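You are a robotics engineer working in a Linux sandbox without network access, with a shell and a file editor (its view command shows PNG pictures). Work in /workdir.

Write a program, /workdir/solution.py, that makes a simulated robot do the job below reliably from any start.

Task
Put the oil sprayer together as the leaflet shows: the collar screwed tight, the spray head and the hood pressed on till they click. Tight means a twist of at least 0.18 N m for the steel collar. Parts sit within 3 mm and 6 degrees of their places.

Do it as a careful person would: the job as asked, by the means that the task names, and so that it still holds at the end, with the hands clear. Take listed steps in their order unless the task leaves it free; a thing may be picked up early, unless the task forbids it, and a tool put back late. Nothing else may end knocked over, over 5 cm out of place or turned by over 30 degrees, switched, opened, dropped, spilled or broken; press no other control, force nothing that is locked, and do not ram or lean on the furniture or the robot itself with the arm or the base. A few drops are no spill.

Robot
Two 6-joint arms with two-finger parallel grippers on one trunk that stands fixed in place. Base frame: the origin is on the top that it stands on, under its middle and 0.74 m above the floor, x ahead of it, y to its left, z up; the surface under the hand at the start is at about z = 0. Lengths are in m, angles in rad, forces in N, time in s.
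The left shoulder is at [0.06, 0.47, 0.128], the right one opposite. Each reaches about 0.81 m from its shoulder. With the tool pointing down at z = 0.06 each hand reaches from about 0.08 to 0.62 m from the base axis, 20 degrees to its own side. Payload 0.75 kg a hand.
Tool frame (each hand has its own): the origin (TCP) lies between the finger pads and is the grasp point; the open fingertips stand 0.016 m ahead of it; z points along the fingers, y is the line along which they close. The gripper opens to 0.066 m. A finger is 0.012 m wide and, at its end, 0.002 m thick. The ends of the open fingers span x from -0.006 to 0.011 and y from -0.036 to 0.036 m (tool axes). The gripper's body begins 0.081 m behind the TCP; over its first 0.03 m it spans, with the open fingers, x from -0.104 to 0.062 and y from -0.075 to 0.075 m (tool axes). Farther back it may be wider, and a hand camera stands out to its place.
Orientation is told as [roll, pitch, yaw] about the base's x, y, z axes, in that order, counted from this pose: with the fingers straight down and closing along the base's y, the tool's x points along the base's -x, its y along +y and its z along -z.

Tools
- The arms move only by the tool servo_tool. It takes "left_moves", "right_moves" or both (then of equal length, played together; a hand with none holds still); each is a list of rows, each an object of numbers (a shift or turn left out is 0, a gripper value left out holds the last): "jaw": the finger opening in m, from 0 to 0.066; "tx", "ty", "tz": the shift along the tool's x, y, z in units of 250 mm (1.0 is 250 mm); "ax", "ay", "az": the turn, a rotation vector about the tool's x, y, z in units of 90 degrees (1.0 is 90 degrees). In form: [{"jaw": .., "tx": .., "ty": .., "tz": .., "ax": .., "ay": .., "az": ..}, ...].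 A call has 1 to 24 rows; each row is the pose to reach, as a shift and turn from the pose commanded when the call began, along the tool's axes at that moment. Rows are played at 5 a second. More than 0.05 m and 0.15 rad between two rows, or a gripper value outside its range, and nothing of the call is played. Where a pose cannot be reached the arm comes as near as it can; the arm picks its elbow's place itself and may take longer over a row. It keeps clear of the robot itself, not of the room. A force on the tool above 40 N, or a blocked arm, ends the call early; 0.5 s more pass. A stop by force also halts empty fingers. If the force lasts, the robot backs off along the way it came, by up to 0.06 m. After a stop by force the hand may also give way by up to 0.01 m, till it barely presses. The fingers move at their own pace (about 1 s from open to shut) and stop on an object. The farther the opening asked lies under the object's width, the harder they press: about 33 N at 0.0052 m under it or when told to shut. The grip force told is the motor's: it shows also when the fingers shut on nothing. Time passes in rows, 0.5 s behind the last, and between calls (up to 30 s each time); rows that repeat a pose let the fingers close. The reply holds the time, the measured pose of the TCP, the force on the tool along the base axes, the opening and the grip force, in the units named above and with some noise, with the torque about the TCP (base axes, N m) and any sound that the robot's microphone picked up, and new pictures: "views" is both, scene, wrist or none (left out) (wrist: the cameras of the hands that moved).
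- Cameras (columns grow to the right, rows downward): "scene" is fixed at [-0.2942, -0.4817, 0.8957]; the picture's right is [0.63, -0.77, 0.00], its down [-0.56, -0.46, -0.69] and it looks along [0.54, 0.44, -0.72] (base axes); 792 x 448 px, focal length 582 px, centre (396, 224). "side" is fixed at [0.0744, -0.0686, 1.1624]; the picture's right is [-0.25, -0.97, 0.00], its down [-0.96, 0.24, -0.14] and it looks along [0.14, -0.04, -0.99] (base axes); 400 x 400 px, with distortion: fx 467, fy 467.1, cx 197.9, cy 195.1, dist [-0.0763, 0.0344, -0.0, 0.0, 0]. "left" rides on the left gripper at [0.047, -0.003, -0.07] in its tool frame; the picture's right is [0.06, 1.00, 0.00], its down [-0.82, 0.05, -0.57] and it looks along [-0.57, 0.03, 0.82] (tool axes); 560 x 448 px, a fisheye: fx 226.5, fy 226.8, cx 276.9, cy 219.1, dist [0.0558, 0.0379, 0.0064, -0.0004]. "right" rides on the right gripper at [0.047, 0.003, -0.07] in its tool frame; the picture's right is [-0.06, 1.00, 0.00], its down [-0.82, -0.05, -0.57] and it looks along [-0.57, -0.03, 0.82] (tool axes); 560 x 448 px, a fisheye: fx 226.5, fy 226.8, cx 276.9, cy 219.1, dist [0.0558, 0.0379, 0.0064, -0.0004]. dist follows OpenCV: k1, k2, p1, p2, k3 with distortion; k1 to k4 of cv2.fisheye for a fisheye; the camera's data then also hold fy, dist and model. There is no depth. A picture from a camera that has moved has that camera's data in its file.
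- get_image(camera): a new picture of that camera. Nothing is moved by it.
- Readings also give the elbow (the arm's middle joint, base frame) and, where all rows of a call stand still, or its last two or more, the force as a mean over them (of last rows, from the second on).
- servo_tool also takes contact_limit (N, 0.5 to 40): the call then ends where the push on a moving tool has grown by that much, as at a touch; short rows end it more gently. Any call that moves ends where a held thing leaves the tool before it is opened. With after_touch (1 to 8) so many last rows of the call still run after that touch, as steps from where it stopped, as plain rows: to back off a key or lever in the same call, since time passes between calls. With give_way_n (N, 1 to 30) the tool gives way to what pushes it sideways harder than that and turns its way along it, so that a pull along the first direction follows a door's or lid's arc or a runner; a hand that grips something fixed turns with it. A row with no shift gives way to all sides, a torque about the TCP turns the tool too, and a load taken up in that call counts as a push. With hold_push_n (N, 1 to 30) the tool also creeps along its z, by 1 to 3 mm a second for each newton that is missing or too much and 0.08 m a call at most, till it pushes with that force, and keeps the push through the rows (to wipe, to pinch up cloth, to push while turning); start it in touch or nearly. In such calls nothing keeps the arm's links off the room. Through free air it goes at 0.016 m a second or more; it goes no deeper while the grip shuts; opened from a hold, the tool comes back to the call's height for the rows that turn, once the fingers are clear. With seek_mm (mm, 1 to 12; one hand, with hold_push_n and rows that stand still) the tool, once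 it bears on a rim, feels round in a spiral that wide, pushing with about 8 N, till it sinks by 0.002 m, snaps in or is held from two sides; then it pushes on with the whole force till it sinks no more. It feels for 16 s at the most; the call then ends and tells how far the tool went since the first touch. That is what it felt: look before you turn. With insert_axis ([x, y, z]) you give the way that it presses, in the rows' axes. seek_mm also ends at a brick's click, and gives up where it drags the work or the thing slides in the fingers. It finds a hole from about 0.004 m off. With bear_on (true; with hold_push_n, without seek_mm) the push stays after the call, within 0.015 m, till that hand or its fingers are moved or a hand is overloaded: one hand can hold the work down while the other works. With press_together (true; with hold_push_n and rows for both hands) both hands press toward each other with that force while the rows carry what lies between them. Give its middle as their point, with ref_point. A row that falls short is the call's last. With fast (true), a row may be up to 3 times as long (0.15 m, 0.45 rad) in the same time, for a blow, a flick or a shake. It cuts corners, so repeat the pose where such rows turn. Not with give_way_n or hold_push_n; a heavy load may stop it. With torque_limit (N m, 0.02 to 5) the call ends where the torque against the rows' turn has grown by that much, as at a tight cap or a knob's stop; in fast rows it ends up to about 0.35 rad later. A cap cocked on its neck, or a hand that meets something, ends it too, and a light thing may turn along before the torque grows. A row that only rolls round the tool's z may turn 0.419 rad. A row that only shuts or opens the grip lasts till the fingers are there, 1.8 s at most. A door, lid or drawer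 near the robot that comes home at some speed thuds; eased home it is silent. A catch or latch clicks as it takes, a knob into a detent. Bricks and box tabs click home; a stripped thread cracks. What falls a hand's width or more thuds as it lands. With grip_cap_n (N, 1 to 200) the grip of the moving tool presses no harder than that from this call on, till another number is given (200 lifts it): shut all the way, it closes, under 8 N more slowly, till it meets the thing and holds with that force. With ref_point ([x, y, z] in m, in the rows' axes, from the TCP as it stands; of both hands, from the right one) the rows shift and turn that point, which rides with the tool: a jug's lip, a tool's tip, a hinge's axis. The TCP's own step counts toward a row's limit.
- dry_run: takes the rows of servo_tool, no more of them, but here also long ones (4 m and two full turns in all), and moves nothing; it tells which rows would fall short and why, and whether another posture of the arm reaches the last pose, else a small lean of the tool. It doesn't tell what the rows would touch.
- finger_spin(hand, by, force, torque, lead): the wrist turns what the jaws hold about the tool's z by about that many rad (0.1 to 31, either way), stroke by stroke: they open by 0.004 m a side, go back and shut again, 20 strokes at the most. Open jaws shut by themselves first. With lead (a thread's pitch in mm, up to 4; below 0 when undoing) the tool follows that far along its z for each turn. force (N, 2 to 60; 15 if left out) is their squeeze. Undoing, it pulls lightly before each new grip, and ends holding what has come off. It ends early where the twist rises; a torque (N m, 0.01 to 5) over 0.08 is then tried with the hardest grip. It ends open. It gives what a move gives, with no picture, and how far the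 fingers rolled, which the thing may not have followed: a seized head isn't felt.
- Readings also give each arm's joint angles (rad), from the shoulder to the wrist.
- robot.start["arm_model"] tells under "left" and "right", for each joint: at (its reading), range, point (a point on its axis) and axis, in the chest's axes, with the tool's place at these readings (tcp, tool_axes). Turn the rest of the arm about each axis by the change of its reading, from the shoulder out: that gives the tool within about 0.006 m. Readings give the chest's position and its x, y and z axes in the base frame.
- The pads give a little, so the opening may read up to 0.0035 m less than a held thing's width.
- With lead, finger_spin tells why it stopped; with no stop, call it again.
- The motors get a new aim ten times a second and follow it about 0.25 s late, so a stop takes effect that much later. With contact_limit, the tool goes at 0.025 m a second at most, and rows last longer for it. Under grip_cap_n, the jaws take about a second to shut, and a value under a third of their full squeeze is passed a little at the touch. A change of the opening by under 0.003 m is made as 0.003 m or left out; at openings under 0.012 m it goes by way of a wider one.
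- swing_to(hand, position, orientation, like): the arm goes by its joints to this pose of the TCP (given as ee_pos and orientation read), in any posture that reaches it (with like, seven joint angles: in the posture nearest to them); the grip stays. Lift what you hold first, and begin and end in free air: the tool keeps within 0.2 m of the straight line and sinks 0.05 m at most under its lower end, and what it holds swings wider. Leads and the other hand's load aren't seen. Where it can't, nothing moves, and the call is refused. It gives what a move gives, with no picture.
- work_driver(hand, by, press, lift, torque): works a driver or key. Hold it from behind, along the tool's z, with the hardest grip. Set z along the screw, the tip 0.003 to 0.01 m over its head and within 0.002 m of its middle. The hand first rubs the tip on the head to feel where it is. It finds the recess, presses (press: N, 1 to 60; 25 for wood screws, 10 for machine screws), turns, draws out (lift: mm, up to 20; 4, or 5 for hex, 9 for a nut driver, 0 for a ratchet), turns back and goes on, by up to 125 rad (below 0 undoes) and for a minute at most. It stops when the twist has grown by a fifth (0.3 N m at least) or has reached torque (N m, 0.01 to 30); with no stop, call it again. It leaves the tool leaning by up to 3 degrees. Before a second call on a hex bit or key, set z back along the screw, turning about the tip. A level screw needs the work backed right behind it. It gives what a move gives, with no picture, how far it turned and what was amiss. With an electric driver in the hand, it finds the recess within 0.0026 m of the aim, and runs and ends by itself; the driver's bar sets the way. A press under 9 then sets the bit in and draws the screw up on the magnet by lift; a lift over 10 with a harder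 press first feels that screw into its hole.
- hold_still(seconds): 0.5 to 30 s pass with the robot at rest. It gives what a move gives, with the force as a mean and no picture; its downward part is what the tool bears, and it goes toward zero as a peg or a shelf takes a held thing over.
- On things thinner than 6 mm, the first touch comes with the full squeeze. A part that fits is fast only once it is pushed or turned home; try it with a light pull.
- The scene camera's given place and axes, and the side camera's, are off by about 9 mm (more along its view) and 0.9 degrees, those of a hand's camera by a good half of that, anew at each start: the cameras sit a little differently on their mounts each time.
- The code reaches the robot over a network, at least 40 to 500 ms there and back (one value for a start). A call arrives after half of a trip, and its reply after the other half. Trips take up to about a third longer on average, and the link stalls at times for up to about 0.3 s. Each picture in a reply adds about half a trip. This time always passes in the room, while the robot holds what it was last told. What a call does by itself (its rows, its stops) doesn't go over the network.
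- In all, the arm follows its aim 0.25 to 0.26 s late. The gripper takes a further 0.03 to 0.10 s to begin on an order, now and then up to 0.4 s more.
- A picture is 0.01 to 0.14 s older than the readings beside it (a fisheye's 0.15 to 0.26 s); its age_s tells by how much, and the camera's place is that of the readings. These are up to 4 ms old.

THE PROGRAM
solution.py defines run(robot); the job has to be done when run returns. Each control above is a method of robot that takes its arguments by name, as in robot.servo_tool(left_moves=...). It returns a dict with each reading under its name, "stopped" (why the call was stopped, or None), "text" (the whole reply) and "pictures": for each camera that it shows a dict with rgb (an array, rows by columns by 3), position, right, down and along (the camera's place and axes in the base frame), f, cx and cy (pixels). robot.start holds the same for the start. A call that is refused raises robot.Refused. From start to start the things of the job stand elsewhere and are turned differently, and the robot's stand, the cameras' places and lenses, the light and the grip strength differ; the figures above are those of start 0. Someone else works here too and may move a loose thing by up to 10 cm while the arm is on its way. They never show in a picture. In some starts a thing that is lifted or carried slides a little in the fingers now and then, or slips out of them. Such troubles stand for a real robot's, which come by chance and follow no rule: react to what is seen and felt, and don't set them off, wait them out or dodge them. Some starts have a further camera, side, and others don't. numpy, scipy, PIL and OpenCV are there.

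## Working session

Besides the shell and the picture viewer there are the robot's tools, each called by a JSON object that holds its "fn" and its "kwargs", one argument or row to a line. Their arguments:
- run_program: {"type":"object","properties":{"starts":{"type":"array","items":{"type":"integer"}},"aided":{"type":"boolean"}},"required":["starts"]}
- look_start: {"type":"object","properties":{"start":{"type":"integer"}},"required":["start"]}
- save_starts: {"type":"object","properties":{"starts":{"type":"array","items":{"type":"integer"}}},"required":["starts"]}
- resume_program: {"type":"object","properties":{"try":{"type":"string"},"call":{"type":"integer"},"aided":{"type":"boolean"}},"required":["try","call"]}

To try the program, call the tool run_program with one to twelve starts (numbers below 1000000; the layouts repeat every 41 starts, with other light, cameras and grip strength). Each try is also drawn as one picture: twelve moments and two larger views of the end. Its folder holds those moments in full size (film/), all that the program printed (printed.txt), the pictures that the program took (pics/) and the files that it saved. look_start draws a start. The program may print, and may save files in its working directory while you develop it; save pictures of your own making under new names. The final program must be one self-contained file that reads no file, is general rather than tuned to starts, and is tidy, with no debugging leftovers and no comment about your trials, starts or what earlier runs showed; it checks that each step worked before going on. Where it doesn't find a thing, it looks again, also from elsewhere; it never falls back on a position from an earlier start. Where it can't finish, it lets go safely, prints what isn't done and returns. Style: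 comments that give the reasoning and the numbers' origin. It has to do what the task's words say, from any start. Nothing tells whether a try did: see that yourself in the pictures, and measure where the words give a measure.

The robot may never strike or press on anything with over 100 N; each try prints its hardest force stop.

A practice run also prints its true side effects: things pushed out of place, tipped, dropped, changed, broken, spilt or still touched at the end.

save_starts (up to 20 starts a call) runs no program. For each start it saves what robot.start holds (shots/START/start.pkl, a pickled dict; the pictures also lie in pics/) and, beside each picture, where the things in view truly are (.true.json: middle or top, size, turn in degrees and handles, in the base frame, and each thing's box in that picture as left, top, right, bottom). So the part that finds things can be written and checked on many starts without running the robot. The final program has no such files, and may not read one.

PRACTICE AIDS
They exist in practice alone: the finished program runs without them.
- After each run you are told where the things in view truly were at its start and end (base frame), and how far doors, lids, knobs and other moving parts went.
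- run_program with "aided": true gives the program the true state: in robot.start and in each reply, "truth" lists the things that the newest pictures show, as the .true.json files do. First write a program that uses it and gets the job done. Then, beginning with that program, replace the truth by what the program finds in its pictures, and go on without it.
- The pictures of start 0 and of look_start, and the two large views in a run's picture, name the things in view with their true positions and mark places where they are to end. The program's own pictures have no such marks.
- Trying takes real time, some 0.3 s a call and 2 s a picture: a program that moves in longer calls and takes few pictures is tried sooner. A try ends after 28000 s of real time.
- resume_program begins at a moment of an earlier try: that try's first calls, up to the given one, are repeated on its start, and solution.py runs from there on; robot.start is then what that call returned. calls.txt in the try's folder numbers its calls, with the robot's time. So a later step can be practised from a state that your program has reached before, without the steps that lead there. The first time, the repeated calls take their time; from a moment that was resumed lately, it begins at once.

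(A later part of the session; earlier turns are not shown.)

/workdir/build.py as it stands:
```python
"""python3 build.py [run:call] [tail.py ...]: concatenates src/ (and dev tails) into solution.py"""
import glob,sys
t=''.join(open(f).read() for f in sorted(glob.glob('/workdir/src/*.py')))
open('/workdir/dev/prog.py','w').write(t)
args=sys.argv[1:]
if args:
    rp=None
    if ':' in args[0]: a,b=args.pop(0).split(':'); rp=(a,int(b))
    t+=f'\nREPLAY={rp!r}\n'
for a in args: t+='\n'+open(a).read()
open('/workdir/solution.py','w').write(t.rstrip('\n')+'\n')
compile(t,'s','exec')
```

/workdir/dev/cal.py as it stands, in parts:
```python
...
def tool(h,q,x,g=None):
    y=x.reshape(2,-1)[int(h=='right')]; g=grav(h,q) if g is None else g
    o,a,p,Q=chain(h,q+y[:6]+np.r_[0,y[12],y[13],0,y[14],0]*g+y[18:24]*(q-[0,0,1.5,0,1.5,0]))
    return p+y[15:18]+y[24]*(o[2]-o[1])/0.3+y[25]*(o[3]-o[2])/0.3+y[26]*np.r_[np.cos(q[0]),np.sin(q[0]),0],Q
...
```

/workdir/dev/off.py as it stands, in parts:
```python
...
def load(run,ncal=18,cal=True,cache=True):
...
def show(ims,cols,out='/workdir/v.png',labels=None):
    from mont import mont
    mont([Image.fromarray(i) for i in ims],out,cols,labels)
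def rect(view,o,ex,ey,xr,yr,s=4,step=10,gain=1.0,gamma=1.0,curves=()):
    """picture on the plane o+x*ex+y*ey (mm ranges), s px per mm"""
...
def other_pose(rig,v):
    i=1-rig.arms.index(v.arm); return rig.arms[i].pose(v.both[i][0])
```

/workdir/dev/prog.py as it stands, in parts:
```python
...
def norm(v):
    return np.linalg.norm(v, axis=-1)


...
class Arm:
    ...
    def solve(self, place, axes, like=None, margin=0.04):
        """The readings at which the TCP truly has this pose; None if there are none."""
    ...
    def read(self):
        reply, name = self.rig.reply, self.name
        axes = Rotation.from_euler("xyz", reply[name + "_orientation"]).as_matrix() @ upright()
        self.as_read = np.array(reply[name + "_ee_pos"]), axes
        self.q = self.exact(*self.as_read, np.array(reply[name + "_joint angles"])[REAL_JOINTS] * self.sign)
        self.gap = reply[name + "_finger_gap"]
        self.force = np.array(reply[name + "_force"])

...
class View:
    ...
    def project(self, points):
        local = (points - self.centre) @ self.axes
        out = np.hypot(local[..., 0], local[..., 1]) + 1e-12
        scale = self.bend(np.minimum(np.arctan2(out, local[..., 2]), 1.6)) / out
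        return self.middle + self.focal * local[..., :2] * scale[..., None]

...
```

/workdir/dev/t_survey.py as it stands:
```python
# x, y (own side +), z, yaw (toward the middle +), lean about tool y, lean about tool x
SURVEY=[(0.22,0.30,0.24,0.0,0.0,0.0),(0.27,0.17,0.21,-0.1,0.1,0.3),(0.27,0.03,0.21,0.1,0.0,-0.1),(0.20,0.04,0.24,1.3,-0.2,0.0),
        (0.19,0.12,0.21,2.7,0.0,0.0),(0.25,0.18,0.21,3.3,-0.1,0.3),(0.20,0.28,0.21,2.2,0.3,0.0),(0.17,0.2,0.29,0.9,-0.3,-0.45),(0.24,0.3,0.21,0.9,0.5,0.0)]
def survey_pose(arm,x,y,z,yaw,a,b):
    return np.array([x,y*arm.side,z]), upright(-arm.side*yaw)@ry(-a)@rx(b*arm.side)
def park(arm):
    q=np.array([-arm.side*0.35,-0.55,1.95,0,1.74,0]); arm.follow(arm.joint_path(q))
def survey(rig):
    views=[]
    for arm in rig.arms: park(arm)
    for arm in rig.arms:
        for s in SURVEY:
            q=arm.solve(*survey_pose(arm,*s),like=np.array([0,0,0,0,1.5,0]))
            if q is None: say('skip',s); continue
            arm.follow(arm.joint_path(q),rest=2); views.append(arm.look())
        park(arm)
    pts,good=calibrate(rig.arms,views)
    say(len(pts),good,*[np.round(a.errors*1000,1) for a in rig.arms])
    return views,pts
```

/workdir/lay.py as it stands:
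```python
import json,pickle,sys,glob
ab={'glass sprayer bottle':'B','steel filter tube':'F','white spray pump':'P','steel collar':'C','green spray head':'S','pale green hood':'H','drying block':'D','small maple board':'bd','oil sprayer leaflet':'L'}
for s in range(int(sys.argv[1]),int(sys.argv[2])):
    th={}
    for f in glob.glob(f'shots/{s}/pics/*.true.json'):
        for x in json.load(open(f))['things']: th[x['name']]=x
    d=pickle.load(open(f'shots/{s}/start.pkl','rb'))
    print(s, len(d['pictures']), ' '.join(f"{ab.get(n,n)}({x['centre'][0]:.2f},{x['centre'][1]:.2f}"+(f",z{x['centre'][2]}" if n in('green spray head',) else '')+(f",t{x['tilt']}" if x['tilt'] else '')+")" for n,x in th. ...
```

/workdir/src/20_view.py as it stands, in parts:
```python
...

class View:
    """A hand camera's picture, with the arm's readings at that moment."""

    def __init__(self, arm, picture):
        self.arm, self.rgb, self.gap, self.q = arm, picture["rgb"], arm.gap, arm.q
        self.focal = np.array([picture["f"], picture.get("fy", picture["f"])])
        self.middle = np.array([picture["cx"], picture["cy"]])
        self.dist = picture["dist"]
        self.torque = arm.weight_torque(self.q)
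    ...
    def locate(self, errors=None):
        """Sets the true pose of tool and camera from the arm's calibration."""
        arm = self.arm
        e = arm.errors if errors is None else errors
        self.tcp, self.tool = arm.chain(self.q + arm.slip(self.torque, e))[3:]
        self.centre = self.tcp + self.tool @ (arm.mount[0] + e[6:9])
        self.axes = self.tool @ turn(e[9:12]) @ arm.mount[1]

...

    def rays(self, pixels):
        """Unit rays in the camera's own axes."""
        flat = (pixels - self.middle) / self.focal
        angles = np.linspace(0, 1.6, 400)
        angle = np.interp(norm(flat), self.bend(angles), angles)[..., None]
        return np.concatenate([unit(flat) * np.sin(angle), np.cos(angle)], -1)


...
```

View /workdir/v2.png

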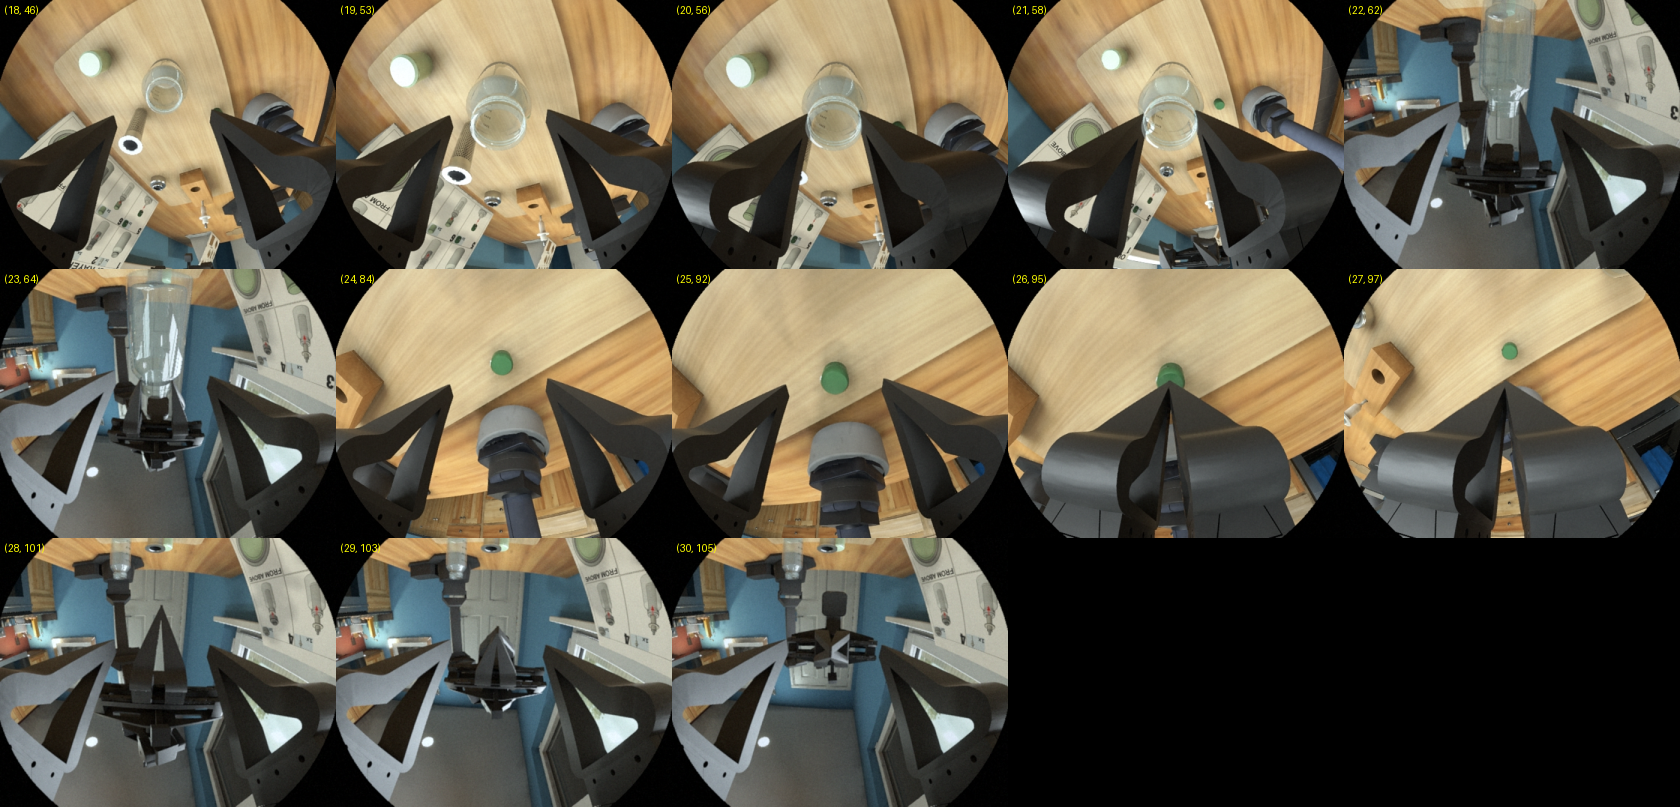

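```bash
cd /workdir && python3 - <<'EOF'
import sys; sys.path.insert(0,'dev')
from off import *
rig,views,pts=load('009_start10')
for k in range(83,92):
    n,kw,r=rig.log[k]
    if n=='servo_tool': print(k,len(kw['right_moves']),{a:round(b,4) for a,b in kw['right_moves'][-1].items()},r['right_ee_pos'],r['right_force'],r['stopped'])
print(rig.log[85][2]['text'])
print(rig.log[87][2]['text'])
ims=[]
for i in (22,23):
    v=views[i]; p,R=other_pose(rig,v)
    print(R.T@(v.centre-p))
    ims.append(rect(v,p+0.0025*R[:,0],R[:,1],R[:,2],(-40,40),(-10,125),s=8,step=10,gain=1.0,gamma=1))
for i in (19,21):
    v=views[i]
    ims.append(rect(v,v.tcp+0.004*v.tool[:,2],v.tool[:,1],-v.tool[:,0],(-40,40),(-85,50),s=8,step=10))
show(ims,4)
EOF
```

```text
83 6 {'tx': -0.0517, 'ty': -0.0844, 'tz': 0.4706, 'ax': -0.0035, 'ay': -0.0082, 'az': -0.0015} [0.0954, -0.0434, 0.087] [0.2, 1.7, 6.2] None
85 6 {'tx': 0.02, 'ty': 0.0096, 'tz': 0.2004, 'ax': 0.0008, 'ay': -0.0028, 'az': 0.0042} [0.0962, -0.0457, 0.0594] [-1.4, 3.1, 6.7] None
86 2 {'tx': 0.006, 'ty': 0.0029, 'tz': 0.0724, 'ax': 0.0008, 'ay': -0.0029, 'az': 0.0015} [0.0963, -0.0459, 0.059] [-0.5, 2.4, 7.5] None
87 2 {'tx': 0.0054, 'ty': 0.0024, 'tz': 0.0712, 'ax': 0.0008, 'ay': -0.0029, 'az': 0.0015} [0.0963, -0.046, 0.0586] [0.0, 0.9, 5.9] None
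88 2 {'tx': 0.0052, 'ty': 0.0019, 'tz': 0.0699, 'ax': 0.0018, 'ay': -0.0029, 'az': 0.0015} [0.0964, -0.0462, 0.0583] [-0.3, 0.9, 6.5] None
89 2 {'tx': 0.0046, 'ty': 0.0015, 'tz': 0.069, 'ax': 0.0018, 'ay': -0.0029, 'az': 0.0015} [0.0958, -0.0461, 0.0575] [-0.1, 4.5, 5.2] None
90 2 {'tx': 0.0066, 'ty': 0.0009, 'tz': 0.0665, 'ax': 0.0008, 'ay': -0.0014, 'az': 0.0019} [0.0958, -0.0463, 0.0571] [-0.9, 4.9, 5.1] None
91 2 {'tx': 0.0062, 'ty': 0.0003, 'tz': 0.0652, 'ax': 0.0008, 'ay': -0.0014, 'az': 0.0019} [0.096, -0.0463, 0.0567] [0.3, 3.0, 5.0] None
time_s: 159.3
left_ee_pos: [0.257, 0.0553, 0.2428]
left_orientation: [0.326, -1.365, -1.869]
left_force: [-4.0, 5.7, 1.6]
left_wrist_torque: [-0.06, 0.04, -0.2]
left_finger_gap: 0.0659
left_grasp_force: 0.1
left_joint angles: [0.855, -0.094, 0.0, 2.192, 1.902, 0.714, -2.224]
left_elbow: [0.0799, 0.4469, 0.432]
right_ee_pos: [0.0962, -0.0457, 0.0594]
right_orientation: [-0.033, -0.014, 2.667]
right_force: [-1.4, 3.1, 6.7]
right_wrist_torque: [-0.43, -0.04, -0.02]
right_finger_gap: 0.0659
right_grasp_force: 0.1
right_joint angles: [1.485, 0.319, 0.0, 1.717, 0.0, 1.068, -1.183]
right_elbow: [0.0731, -0.32, 0.3939]
right hand out of reach, approached as far as the arm can: row 4 (row 4: the arm would meet the robot's body; short by 0.008 m and 0.0 rad)
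right joints allow a turn about the tool's z of: [4.189, -1.745]
chest position: [0.0001, -0.0, 0.128]
chest axes: [[1.0, 0.0, 0.0], [0.0, 1.0, 0.0], [0.0, 0.0, 1.0]]
time_s: 161.3
left_ee_pos: [0.2571, 0.0552, 0.2429]
left_orientation: [0.326, -1.365, -1.871]
left_force: [-2.6, 5.4, 1.7]
left_wrist_torque: [-0.05, 0.01, -0.21]
left_finger_gap: 0.0659
left_grasp_force: 0.0
left_joint angles: [0.855, -0.094, 0.0, 2.192, 1.902, 0.714, -2.224]
left_elbow: [0.0799, 0.4469, 0.432]
right_ee_pos: [0.0963, -0.046, 0.0586]
right_orientation: [-0.031, -0.014, 2.667]
right_force: [0.0, 0.9, 5.9]
right_wrist_torque: [-0.42, -0.08, 0.02]
right_finger_gap: 0.0659
right_grasp_force: 0.0
right_joint angles: [1.485, 0.321, 0.0, 1.719, 0.0, 1.068, -1.183]
right_elbow: [0.0731, -0.32, 0.3939]
right hand out of reach, approached as far as the arm can: row 1 (row 1: the arm would meet the robot's body; short by 0.017 m and 0.0 rad)
right joints allow a turn about the tool's z of: [4.189, -1.745]
chest position: [0.0001, -0.0, 0.128]
chest axes: [[1.0, 0.0, 0.0], [0.0, 1.0, 0.0], [0.0, 0.0, 1.0]]
[0.1471 0.0022 0.0448]
[0.1291 0.0066 0.096 ]
```

View /workdir/v.png

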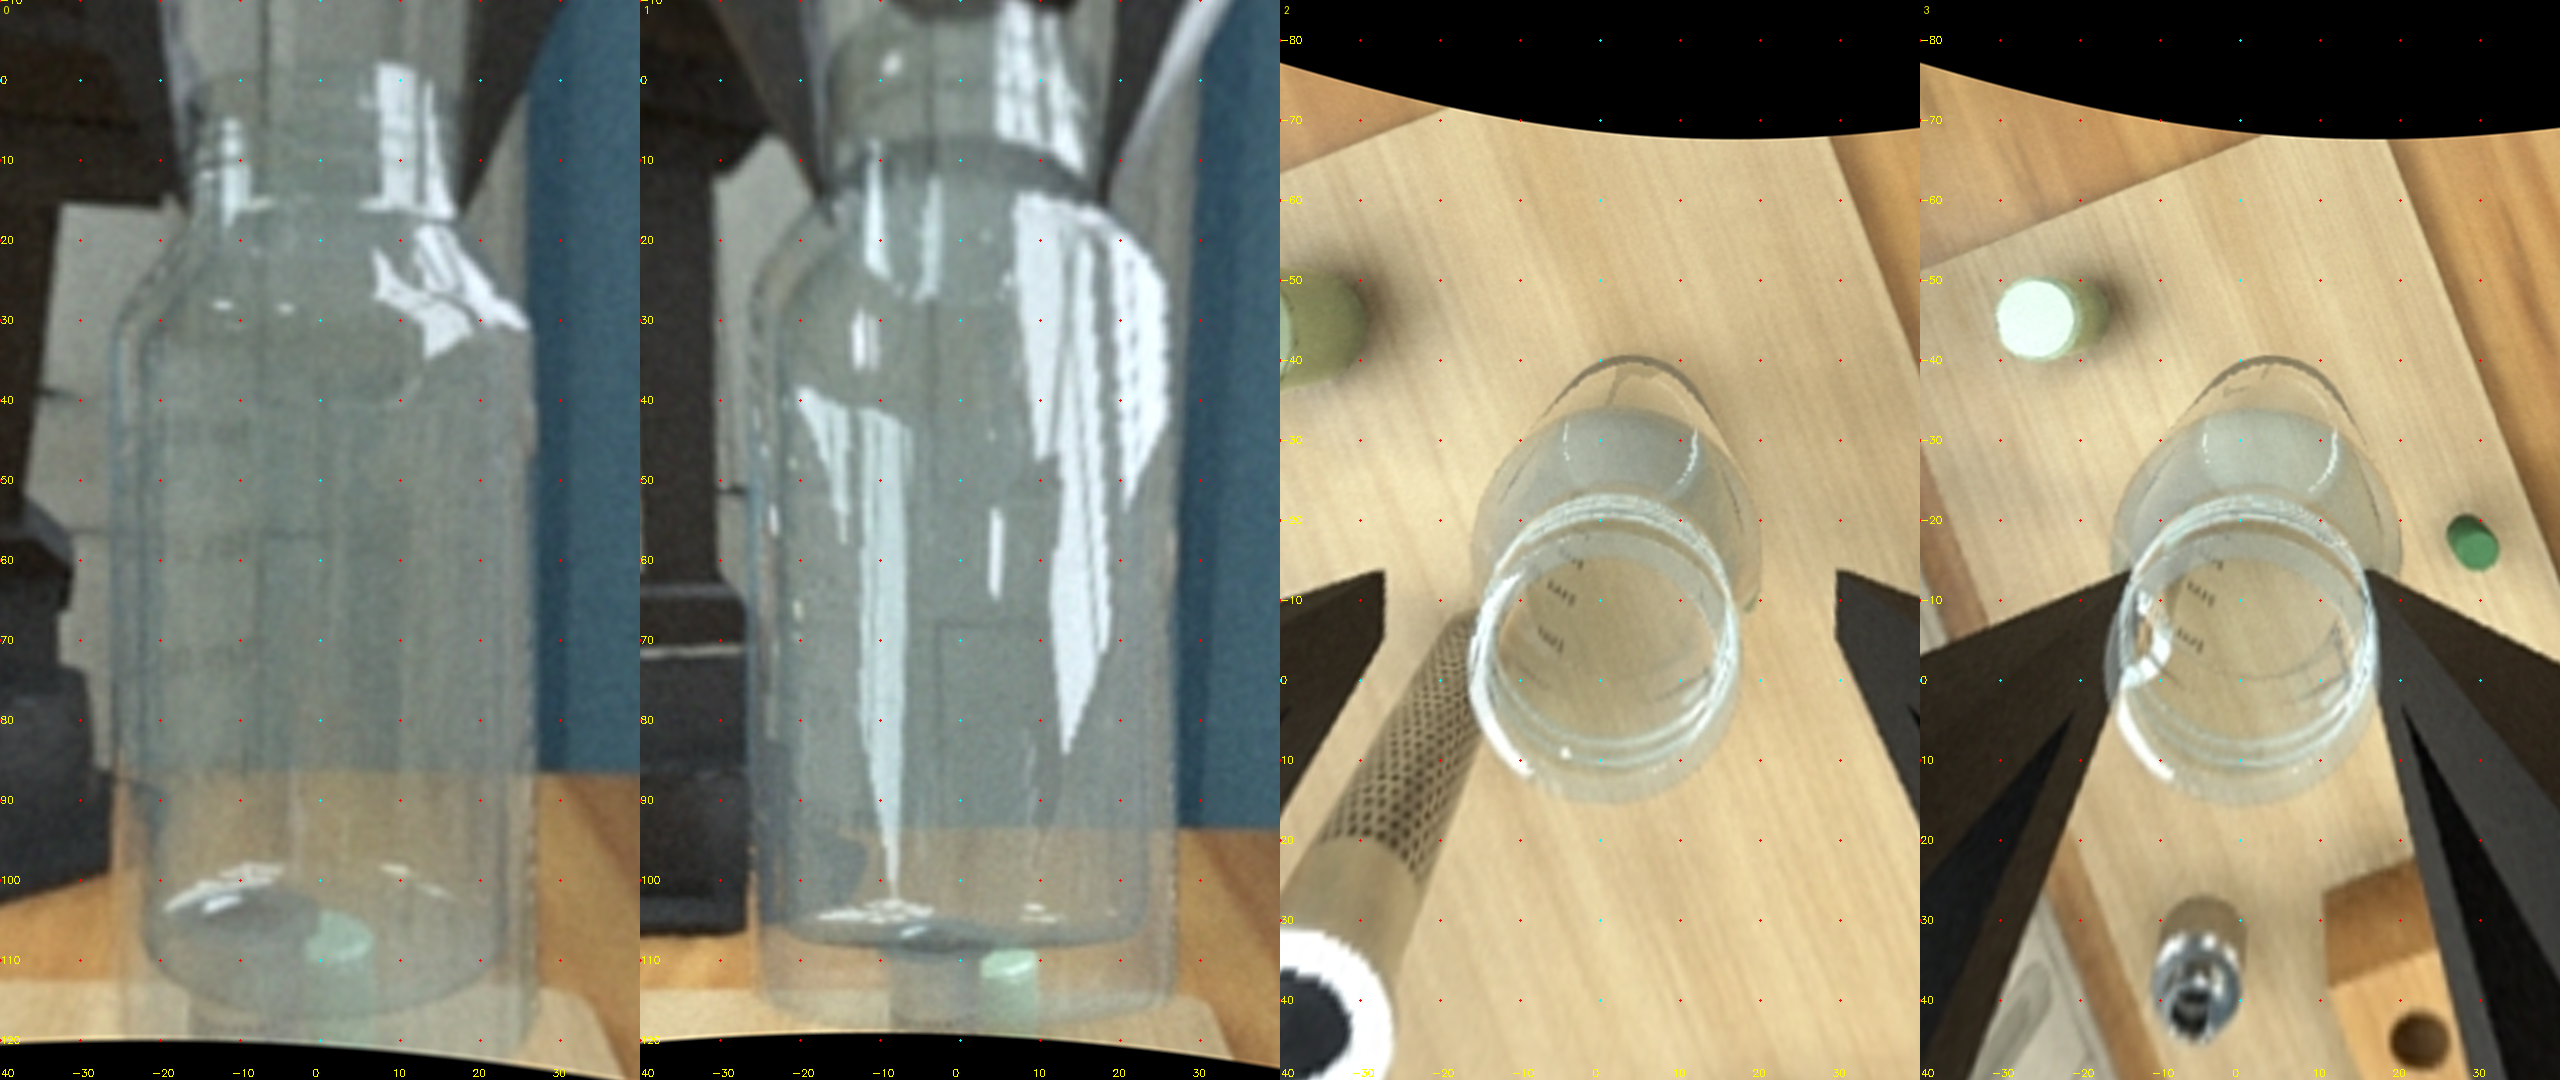

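```bash
cd /workdir && cat > dev/a3.py <<'EOF'
from off import *
# z, x0, x1, y0, y1 (mm)
F=np.array([[16,-1,8,0,2],[0,-8,12,1,9],[-28,-20,21,3,22],[-36,-24,28,3.5,25],[-46,-28,30,4,26],[-56,-24,24,5,26],[-75,-20,20,6,26]])/1000
ims=[]
for run,idx in(('007_start15',(0,9)),('007_start9',(0,9)),('007_start10',(0,9)),('009_start10',(26,20))):
    rig,views,pts=load(run)
    for i in idx:
        v=views[i]; im=cv2.resize(np.clip(255*(v.rgb/255.)**0.6,0,255).astype('u1'),None,fx=1,fy=1)
        for s in(1,-1):
            for a in(1,2):
                for b in(3,4):
                    c=np.c_[F[:,a],s*(F[:,b]+v.gap/2),F[:,0]]
                    c=np.concatenate([np.linspace(p,q,6) for p,q in zip(c,c[1:])])
                    p=v.project(v.tcp+c@v.tool.T)
                    cv2.polylines(im,[np.int32(p*16)],False,(255*(a==1),255*(b==3),255*(a==2)),1,cv2.LINE_AA,4)
        ims.append(im)
show(ims,4)
EOF
cd dev && python3 a3.py
```

```text
(no output)
```

View /workdir/v.png

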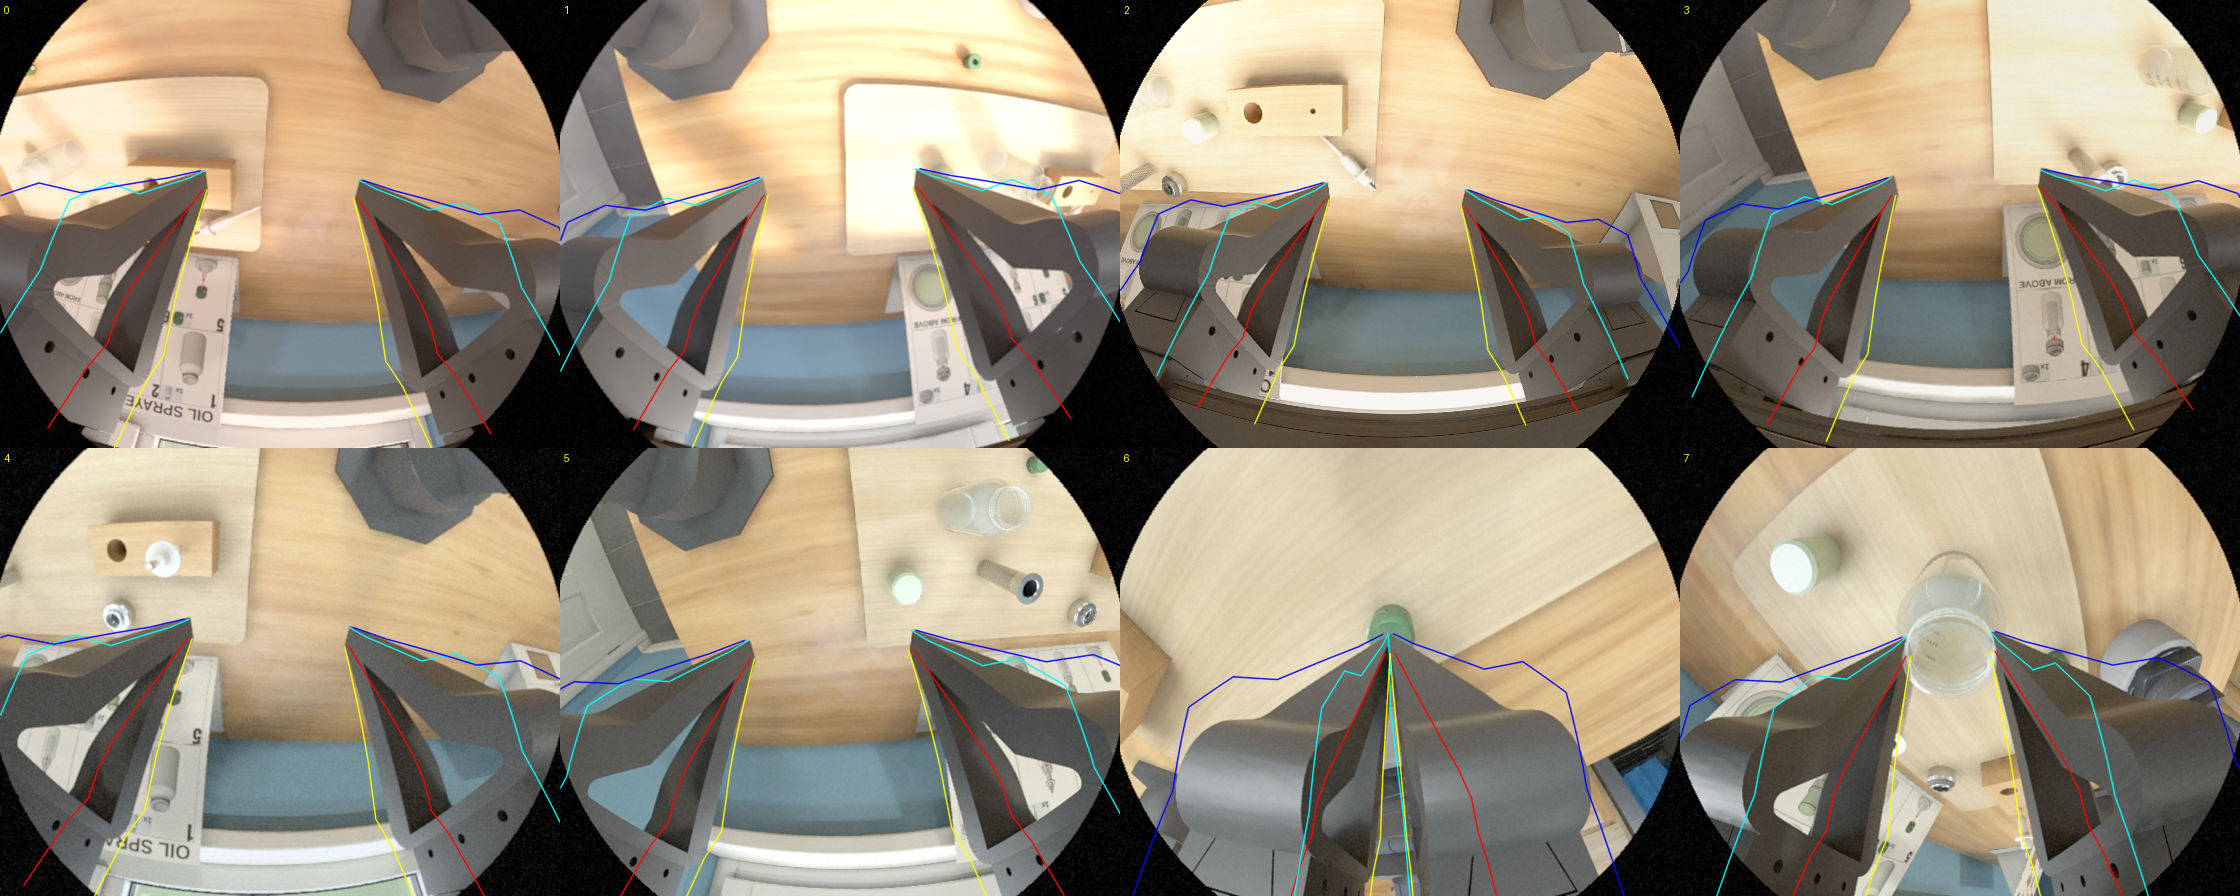

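```bash
cd /workdir && python3 - <<'EOF'
import re
s=open('src/20_view.py').read()
s=s.replace('''    def rays(self, pixels):''','''    def free(self):
        """Mask of the pixels that are inside the lens's circle and not hidden by a finger."""
        rows, columns = np.indices(self.rgb.shape[:2])
        mask = (np.hypot(columns - self.middle[0], rows - self.middle[1]) < LENS_CIRCLE).astype(np.uint8)
        for side in (1, -1):
            corners = np.array([[[x, side * (y + self.gap / 2), z] for x in xs for y in ys] for z, *xs, ys in FINGER])
            for near, far in zip(corners, corners[1:]):
                pixels = self.project(self.tcp + np.linspace(near, far, 4).reshape(-1, 3) @ self.tool.T)
                cv2.fillConvexPoly(mask, cv2.convexHull(np.int32(pixels)), 0)
        return cv2.erode(mask, np.ones((7, 7), np.uint8))

    def rays(self, pixels):''')
s=s.replace('''class View:''','''# A finger's cross sections, measured with the other hand's camera: z, from x, to x, and
# from and to y outward of the pad (tool axes, m).
FINGER = [(0.016, -0.001, 0.008, (0.0, 0.002)), (0.0, -0.007, 0.0115, (0.001, 0.009)),
          (-0.028, -0.018, 0.018, (0.003, 0.022)), (-0.042, -0.023, 0.028, (0.004, 0.026)),
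          (-0.056, -0.022, 0.025, (0.005, 0.027)), (-0.075, -0.02, 0.02, (0.004, 0.027))]
LENS_CIRCLE = 265      # pixels; the picture is black from 282 on


class View:''')
open('src/20_view.py','w').write(s)
EOF
python3 build.py && cat > dev/a4.py <<'EOF'
from off import *
import copy
exec(open('t_survey.py').read())
rig,views,pts=load('007_start15')
arm=rig.arms[0]; v0=views[0]; free=v0.free()
gx,gy=np.meshgrid(np.arange(0.0,0.55,0.01),np.arange(-0.42,0.42,0.01),indexing='ij')
def cover(s):
    p,R=survey_pose(arm,*s)
    q=arm.solve(p,R,like=np.array([0,0,0,0,1.5,0]),margin=0.15)
    if q is None or abs(q[4])<0.5: return None
    v=copy.copy(v0); v.q=q; v.locate()
    # clearance: fingertips and box above 0.16; leaflet plane
    pts=p+np.array([[0,0,0.016],[-0.112,0,-0.12],[-0.1,0,-0.1],[0.06,0,-0.08],[0,0.075,-0.08],[0,-0.075,-0.08]])@R.T
    if pts[:,2].min()<0.18 or ((pts[:,0]>0.33+0.36*pts[:,2])&(pts[:,2]<0.31)).any() or ((np.hypot(pts[:,0],pts[:,1])<0.09)).any(): return None
    out=0
    for z in(0.015,0.11):
        P=np.stack([gx,gy,gx*0+z],-1); px=v.project(P).astype('f4'); d=norm(P-v.centre)
        m=cv2.remap(free,px[...,0],px[...,1],0)
        out=out+m*np.clip(0.27/d,0,1)**2*np.clip((v.centre[2]-z)/d/0.6,0,1)*(0.7 if z<0.1 else 0.3)
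    return out
def total(S):
    c=sum(S); return c+c[:,::-1]
W=((gx>0.03)&(gx<0.5)&(np.abs(gy)<0.36)&(np.hypot(gx,gy)>0.09))
def val(C): return np.log(total(C)+0.3)[W].mean()
S=list(SURVEY); C=[cover(s) for s in S]; print([c is None for c in C]); C=[c if c is not None else 0*gx for c in C]
old=total(C); print(val(C))
rng=np.random.default_rng(0)
yaws=[-0.6,-0.2,0.2,0.7,1.2,1.7,2.2,2.7,3.2]
S=[(0.22,0.2,0.23,y,0,0) for y in yaws]; C=[cover(s) for s in S]; C=[c if c is not None else 0*gx for c in C]
for it in range(6000):
    k=rng.integers(9); s=np.array(S[k])+rng.normal(size=6)*[0.03,0.05,0.02,0,0.15,0.15]*rng.choice([0.3,1,2]); s=np.round(s,2); s[4:]=np.clip(np.round(s[4:],1),-0.5,0.5)
    c=cover(s)
    if c is None: continue
    C2=C[:k]+[c]+C[k+1:]
    if val(C2)>val(C): C=C2; S[k]=tuple(s.tolist())
print(val(C)); print(S)
f=lambda t:cv2.resize(cv2.applyColorMap(np.uint8(np.clip(t*32,0,255)),cv2.COLORMAP_JET)[...,::-1][::-1,::-1],None,fx=6,fy=6,interpolation=0)
show([f(old),f(total(C))],2); print(total(C)[W].min(),old[W].min())
EOF
cd dev && python3 a4.py
```

```text
[False, False, False, False, False, False, False, True, False]
1.5238321892525712
1.9968062266631932
[(0.24, 0.18, 0.2, -0.6, -0.5, 0.3), (0.26, 0.22, 0.2, -0.2, -0.5, 0.4), (0.26, 0.19, 0.2, 0.2, -0.5, 0.4), (0.27, 0.1, 0.2, 0.7, -0.4, -0.0), (0.27, 0.15, 0.2, 1.2, -0.4, -0.0), (0.26, 0.1, 0.2, 1.7, -0.5, -0.0), (0.26, 0.08, 0.21, 2.2, -0.5, 0.1), (0.28, -0.02, 0.2, 2.7, -0.5, -0.0), (0.29, 0.23, 0.2, 3.2, -0.5, -0.3)]
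2.3899895623816634 1.0737793036261907
```

View /workdir/v.png

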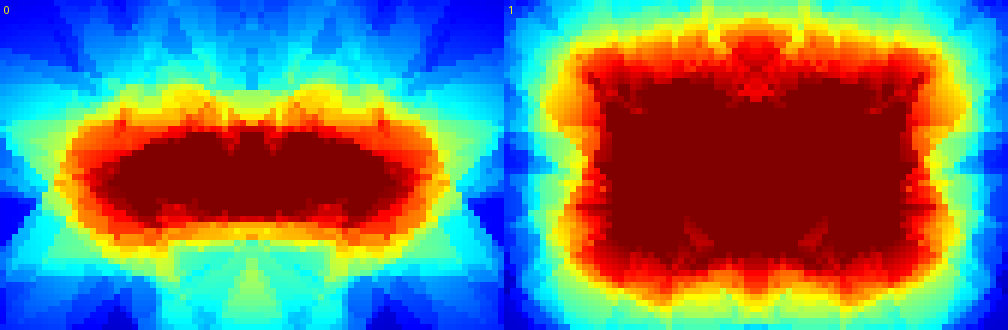

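```bash
cd /workdir && python3 - <<'EOF'
import pickle,numpy as np,cv2
for s in range(60):
    st=pickle.load(open(f'shots/{s}/start.pkl','rb')); o=[]
    for c in('left','right'):
        im=st['pictures'][c]['rgb'][:150,130:430].astype('f4')
        g=im.mean(2); lap=g-cv2.medianBlur(g,3)
        o.append('%s rgb %3d %3d %3d sat %.2f noise %.1f'%(c[0],*np.median(im.reshape(-1,3),0),(im[...,1]>245).mean(),np.abs(lap).mean()))
    print(s,*o,sep=' | ')
EOF
python3 lay.py 0 41 | cut -c1-220
```

```text
0 | l rgb 254 193 121 sat 0.00 noise 0.4 | r rgb 181 137  86 sat 0.00 noise 1.0
1 | l rgb 212 166 107 sat 0.00 noise 0.8 | r rgb 229 197 148 sat 0.00 noise 1.3
2 | l rgb 249 193 128 sat 0.00 noise 1.1 | r rgb 219 193 149 sat 0.00 noise 0.6
3 | l rgb 229 187 131 sat 0.01 noise 1.1 | r rgb 206 173 125 sat 0.00 noise 1.4
4 | l rgb 213 166 114 sat 0.00 noise 1.3 | r rgb 229 186 144 sat 0.01 noise 1.3
5 | l rgb 227 180 128 sat 0.00 noise 0.9 | r rgb 249 214 164 sat 0.12 noise 0.8
6 | l rgb 248 202 152 sat 0.08 noise 1.4 | r rgb 251 211 155 sat 0.39 noise 0.5
7 | l rgb 254 216 161 sat 0.01 noise 0.9 | r rgb 228 193 143 sat 0.00 noise 0.7
8 | l rgb 243 206 143 sat 0.00 noise 0.7 | r rgb 235 203 154 sat 0.00 noise 1.5
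9 | l rgb 254 220 150 sat 0.06 noise 1.0 | r rgb 225 193 141 sat 0.00 noise 0.8
10 | l rgb 210 188 145 sat 0.01 noise 1.3 | r rgb 183 147  94 sat 0.00 noise 1.0
11 | l rgb 173 133  82 sat 0.00 noise 0.9 | r rgb 194 171 129 sat 0.01 noise 1.2
12 | l rgb 239 200 143 sat 0.02 noise 0.4 | r rgb 216 182 138 sat 0.00 noise 1.0
13 | l rgb 250 201 136 sat 0.01 noise 0.7 | r rgb 228 171 107 sat 0.00 noise 0.5
14 | l rgb 175 123  73 sat 0.00 noise 0.7 | r rgb 214 162 105 sat 0.01 noise 0.7
15 | l rgb 217 163 116 sat 0.00 noise 0.5 | r rgb 255 255 226 sat 0.75 noise 0.3
16 | l rgb 180 149 100 sat 0.00 noise 0.5 | r rgb 200 167 119 sat 0.00 noise 0.9
17 | l rgb 253 193 124 sat 0.00 noise 0.6 | r rgb 224 166 104 sat 0.00 noise 0.9
18 | l rgb 229 170 102 sat 0.00 noise 0.3 | r rgb 215 181 135 sat 0.00 noise 1.1
19 | l rgb 230 195 141 sat 0.00 noise 0.5 | r rgb 237 200 148 sat 0.00 noise 1.0
20 | l rgb 252 204 148 sat 0.12 noise 0.9 | r rgb 226 201 162 sat 0.00 noise 0.8
21 | l rgb 254 197 130 sat 0.00 noise 1.0 | r rgb 228 167 101 sat 0.00 noise 1.0
22 | l rgb 255 203 142 sat 0.01 noise 0.4 | r rgb 206 177 135 sat 0.00 noise 0.8
23 | l rgb 237 200 150 sat 0.00 noise 1.4 | r rgb 241 188 137 sat 0.01 noise 0.7
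24 | l rgb 192 160 112 sat 0.00 noise 1.1 | r rgb 190 151 105 sat 0.00 noise 1.0
25 | l rgb 251 220 156 sat 0.16 noise 1.1 | r rgb 210 168 117 sat 0.01 noise 0.9
26 | l rgb 255 231 155 sat 0.30 noise 0.7 | r rgb 253 211 160 sat 0.03 noise 0.5
27 | l rgb 252 226 173 sat 0.25 noise 0.8 | r rgb 254 213 143 sat 0.28 noise 1.2
28 | l rgb 241 196 143 sat 0.01 noise 1.7 | r rgb 214 180 135 sat 0.00 noise 1.1
29 | l rgb 249 188 117 sat 0.00 noise 0.7 | r rgb 218 169 111 sat 0.00 noise 0.6
30 | l rgb 220 193 142 sat 0.00 noise 0.5 | r rgb 250 199 137 sat 0.10 noise 0.8
31 | l rgb 253 207 138 sat 0.00 noise 0.8 | r rgb 227 192 140 sat 0.00 noise 1.4
32 | l rgb 251 207 143 sat 0.05 noise 1.3 | r rgb 237 203 150 sat 0.00 noise 0.9
33 | l rgb 236 191 135 sat 0.01 noise 1.1 | r rgb 201 173 135 sat 0.00 noise 1.3
34 | l rgb 233 176 110 sat 0.00 noise 1.0 | r rgb 228 171 109 sat 0.01 noise 0.8
35 | l rgb 208 156  99 sat 0.00 noise 1.1 | r rgb 210 163 107 sat 0.00 noise 1.3
36 | l rgb 174 137  94 sat 0.00 noise 0.9 | r rgb 215 180 131 sat 0.04 noise 1.0
37 | l rgb 203 162 114 sat 0.00 noise 1.3 | r rgb 201 169 128 sat 0.00 noise 1.5
38 | l rgb 234 189 143 sat 0.20 noise 0.6 | r rgb 245 202 153 sat 0.08 noise 1.2
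39 | l rgb 210 157  99 sat 0.00 noise 1.1 | r rgb 186 138  87 sat 0.00 noise 0.7
40 | l rgb 222 194 153 sat 0.01 noise 0.7 | r rgb 231 192 152 sat 0.01 noise 0.4
41 | l rgb 185 141  87 sat 0.00 noise 0.7 | r rgb 201 147  91 sat 0.00 noise 0.4
42 | l rgb 251 199 129 sat 0.17 noise 0.8 | r rgb 253 230 170 sat 0.01 noise 0.6
43 | l rgb 254 201 134 sat 0.00 noise 0.6 | r rgb 227 194 149 sat 0.00 noise 0.5
44 | l rgb 254 213 144 sat 0.02 noise 0.9 | r rgb 248 209 149 sat 0.02 noise 1.3
45 | l rgb 240 173 103 sat 0.00 noise 0.5 | r rgb 177 124  73 sat 0.00 noise 0.8
46 | l rgb 174 144 101 sat 0.00 noise 1.2 | r rgb 205 169 117 sat 0.02 noise 0.8
47 | l rgb 199 163 117 sat 0.00 noise 1.0 | r rgb 241 206 154 sat 0.01 noise 1.0
48 | l rgb 223 166 108 sat 0.00 noise 1.1 | r rgb 219 184 140 sat 0.00 noise 0.9
49 | l rgb 232 192 137 sat 0.00 noise 0.9 | r rgb 231 190 141 sat 0.00 noise 1.0
50 | l rgb 243 189 127 sat 0.02 noise 1.2 | r rgb 205 158 111 sat 0.00 noise 0.8
51 | l rgb 252 217 158 sat 0.19 noise 1.1 | r rgb 215 172 125 sat 0.00 noise 0.8
52 | l rgb 223 168 107 sat 0.00 noise 1.0 | r rgb 200 158 109 sat 0.00 noise 0.8
53 | l rgb 185 153 105 sat 0.00 noise 1.2 | r rgb 214 164 107 sat 0.00 noise 1.1
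54 | l rgb 219 169 104 sat 0.00 noise 0.5 | r rgb 198 152  99 sat 0.00 noise 1.3
55 | l rgb 194 146  91 sat 0.00 noise 1.1 | r rgb 178 134  86 sat 0.00 noise 0.7
56 | l rgb 205 169 125 sat 0.00 noise 1.6 | r rgb 211 180 143 sat 0.00 noise 0.8
57 | l rgb 235 196 141 sat 0.00 noise 0.8 | r rgb 195 174 138 sat 0.00 noise 0.9
58 | l rgb 203 150  93 sat 0.00 noise 1.4 | r rgb 185 141  98 sat 0.00 noise 1.3
59 | l rgb 239 213 159 sat 0.00 noise 0.7 | r rgb 251 227 180 sat 0.02 noise 0.5
0 4 B(0.22,-0.16) F(0.29,0.17) P(0.29,-0.01,t81) C(0.34,0.10) S(0.15,-0.22,z0.022) H(0.30,-0.13) D(0.24,0.13)
1 4 B(0.43,0.24) F(0.35,0.06) P(0.45,-0.03,t81) C(0.44,-0.15) S(0.23,-0.20,z0.022) H(0.43,0.09) D(0.35,0.16) bd(0.34,-0.01) L(0.62,0.03)
2 4 B(0.32,0.00) F(0.33,-0.15) P(0.42,0.21,t81) C(0.47,-0.03) S(0.20,-0.11,z0.01) H(0.44,-0.20) D(0.36,0.17) bd(0.36,0.00) L(0.61,0.00)
3 4 B(0.21,0.01) F(0.32,0.03) P(0.30,0.24,t81) C(0.36,0.12) S(0.17,-0.14,z0.022) H(0.26,-0.17) D(0.25,0.22) L(0.52,0.17) bd(0.25,0.05)
4 4 B(0.27,-0.19) F(0.35,0.05) P(0.36,-0.11,t81) C(0.29,-0.30) S(0.21,-0.30,z0.022) H(0.36,-0.29) bd(0.30,-0.10) L(0.56,-0.08)
5 4 B(0.16,-0.06) F(0.29,0.14) P(0.22,0.00,t81) C(0.24,-0.07) S(0.10,0.09,z0.022) H(0.25,-0.22) D(0.21,0.17) L(0.46,-0.01) bd(0.21,0.00)
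6 4 B(0.27,0.00) F(0.30,0.07) P(0.42,-0.04,t81) C(0.42,0.02) S(0.17,-0.13,z0.022) H(0.31,-0.15) D(0.31,0.17) bd(0.31,0.00) L(0.56,0.00)
7 4 B(0.32,-0.04) F(0.44,0.13) P(0.44,0.07,t80) C(0.46,-0.01) S(0.25,0.12,z0.022) H(0.36,-0.11) D(0.35,0.20) bd(0.35,0.04) L(0.62,0.02)
8 4 B(0.26,-0.08) F(0.32,0.02) P(0.39,0.06,t81) C(0.42,-0.05) S(0.24,0.07,z0.022) H(0.40,-0.17) D(0.31,0.12) bd(0.31,-0.05) L(0.57,0.00)
9 4 B(0.17,-0.06) F(0.30,-0.16) P(0.28,0.24,t81) C(0.33,-0.10) S(0.05,-0.12,z0.01) H(0.23,0.02) L(0.48,-0.05) D(0.21,0.17) bd(0.21,0.00)
10 4 B(0.16,-0.16) F(0.24,-0.11) P(0.21,0.21,t2) C(0.30,0.09) S(0.10,-0.05,z0.022) H(0.25,-0.23) L(0.47,0.03) D(0.21,0.17) bd(0.21,0.00)
11 4 B(0.21,0.00) F(0.30,-0.05) P(0.32,0.17,t81) C(0.32,0.12) S(0.13,0.03,z0.022) H(0.29,-0.21) L(0.52,0.02) bd(0.25,0.00) D(0.25,0.17)
12 4 B(0.22,-0.16) F(0.30,0.25) P(0.26,0.14,t81) C(0.37,-0.07) S(0.19,0.03,z0.022) H(0.33,0.11) L(0.52,0.00) bd(0.24,0.07) D(0.23,0.23)
13 4 B(0.17,0.04) F(0.28,0.16) P(0.30,0.27,t81) C(0.27,-0.18) S(0.12,0.12,z0.022) H(0.27,-0.05) D(0.20,0.21)
14 4 B(0.16,-0.06) F(0.26,0.06) P(0.29,-0.05,t81) C(0.32,0.02) S(0.14,-0.33,z0.01,t180) H(0.31,-0.21) D(0.20,0.15)
15 4 B(0.27,-0.04) F(0.42,0.13) P(0.38,0.23,t81) C(0.40,-0.02) S(0.13,-0.11,z0.01,t180) H(0.29,-0.13) D(0.31,0.17) bd(0.31,0.00) L(0.56,0.03)
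16 4 B(0.26,-0.02) F(0.39,0.11) P(0.34,0.14,t81) C(0.38,-0.01) S(0.17,-0.14,z0.022) H(0.42,-0.12) D(0.28,0.16) bd(0.29,-0.01) L(0.57,-0.02)
17 4 B(0.22,-0.15) F(0.37,-0.06) P(0.31,-0.13,t81) C(0.33,0.02) S(0.13,-0.17,z0.022) H(0.32,-0.28)
18 4 B(0.27,-0.10) F(0.36,-0.01) P(0.38,-0.15,t81) C(0.37,-0.22) S(0.22,-0.04,z0.022) H(0.36,-0.29) bd(0.31,-0.10) L(0.57,-0.09) D(0.31,0.07)
19 4 B(0.27,-0.06) F(0.37,0.06) P(0.38,0.16,t81) C(0.39,-0.18) S(0.17,0.01,z0.022) H(0.35,-0.02) D(0.31,0.17) bd(0.31,0.00) L(0.57,-0.02)
20 4 B(0.26,-0.01) F(0.31,0.17) P(0.34,0.29,t81) C(0.41,0.07) S(0.18,-0.09,z0.022) H(0.34,0.07) D(0.31,0.21) bd(0.31,0.05) L(0.58,0.05)
21 4 B(0.32,-0.05) F(0.45,0.09) P(0.42,-0.03,t81) C(0.33,-0.27) S(0.27,-0.21,z0.022) H(0.43,-0.26) D(0.36,0.12) bd(0.36,-0.05) L(0.62,-0.06)
22 4 B(0.22,-0.17) F(0.30,0.15) P(0.28,0.02,t81) C(0.30,-0.08) S(0.14,0.09,z0.022) H(0.35,-0.00) D(0.25,0.17) bd(0.25,0.00) L(0.52,0.01)
23 4 B(0.27,-0.15) F(0.41,0.12) P(0.39,0.19,t79) C(0.40,-0.17) S(0.13,-0.18,z0.01,t180) H(0.32,-0.24) D(0.31,0.12) bd(0.31,-0.05) L(0.58,-0.05)
24 4 B(0.27,-0.14) F(0.34,-0.09) P(0.36,0.19,t81) C(0.34,-0.20) S(0.18,-0.13,z0.022) H(0.34,-0.28) D(0.31,0.12) bd(0.31,-0.05) L(0.56,-0.06)
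25 4 B(0.21,-0.10) F(0.34,0.20) P(0.33,0.16,t81) C(0.35,0.07) S(0.13,-0.09,z0.022) H(0.33,-0.20) D(0.26,0.17) bd(0.26,0.00) L(0.52,-0.04)
26 4 B(0.32,-0.15) F(0.44,0.02) P(0.35,-0.07,t81) C(0.45,-0.15) S(0.29,0.03,z0.022) H(0.41,-0.06) D(0.35,0.10) bd(0.35,-0.07) L(0.62,-0.02)
27 4 B(0.32,0.00) F(0.46,-0.06) P(0.34,-0.10,t81) C(0.40,-0.03) S(0.20,-0.12,z0.01) H(0.47,-0.19) D(0.36,0.17) bd(0.36,0.00) L(0.62,0.05)
28 4 B(0.22,0.00) F(0.33,0.14) P(0.38,0.04,t81) C(0.35,-0.06) S(0.07,-0.14,z0.01,t180) H(0.24,-0.13) bd(0.26,0.00) D(0.26,0.17) L(0.51,0.00)
29 4 B(0.21,-0.16) F(0.36,0.00) P(0.30,-0.06,t81) C(0.36,-0.14) S(0.16,-0.30,z0.022) H(0.29,-0.20)
30 4 B(0.31,-0.23) F(0.40,-0.04) P(0.34,0.05,t81) C(0.45,0.09) S(0.23,0.10,z0.022) H(0.36,-0.15) D(0.34,0.14) bd(0.34,-0.03) L(0.62,0.04)
31 4 B(0.22,-0.08) F(0.36,0.06) P(0.32,-0.02,t81) C(0.29,-0.10) S(0.20,-0.29,z0.022) H(0.29,-0.18) L(0.53,-0.18) bd(0.26,-0.08)
32 4 B(0.26,0.10) F(0.35,0.23) P(0.39,0.11,t81) C(0.40,-0.03) S(0.20,-0.13,z0.022) H(0.37,-0.15) D(0.29,0.22) bd(0.29,0.06) L(0.58,0.05)
33 4 B(0.17,0.05) F(0.23,0.12) P(0.24,-0.01,t81) C(0.32,0.06) S(0.09,0.06,z0.022) H(0.29,-0.13) L(0.47,0.04) D(0.21,0.21) bd(0.21,0.05)
34 4 B(0.30,-0.34) F(0.36,-0.04) P(0.37,0.01,t81) C(0.32,-0.19) S(0.17,0.09,z0.022) H(0.23,-0.28)
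35 4 B(0.34,-0.29) F(0.34,0.06) P(0.34,0.13,t81) C(0.28,-0.14) S(0.17,-0.15,z0.022) H(0.33,0.00) D(0.28,0.14) L(0.54,-0.07)
36 4 B(0.17,-0.06) F(0.30,0.12) P(0.23,0.05,t81) C(0.29,-0.08) S(0.11,0.04,z0.022) H(0.28,-0.20) L(0.47,0.02) D(0.20,0.14) bd(0.21,-0.02)
37 4 B(0.26,0.08) F(0.39,0.07) P(0.39,0.14,t81) C(0.31,-0.01) S(0.18,-0.07,z0.022) H(0.38,-0.15) bd(0.30,0.08) D(0.31,0.25) L(0.57,0.10)
38 4 B(0.21,-0.00) F(0.37,-0.06) P(0.34,0.10,t81) C(0.29,0.00) S(0.17,-0.08,z0.022) H(0.29,-0.18) D(0.25,0.16) L(0.53,0.01) bd(0.26,-0.00)
39 4 B(0.29,-0.21) F(0.32,0.20) P(0.35,0.04,t81) C(0.24,-0.07) S(0.15,-0.14,z0.022) H(0.36,-0.07) D(0.25,0.21)
40 4 B(0.32,-0.25) F(0.41,-0.19) P(0.36,0.20,t81) C(0.40,0.04) S(0.23,0.07,z0.022) H(0.32,-0.11) D(0.30,0.16) bd(0.30,-0.01) L(0.57,0.04)
```

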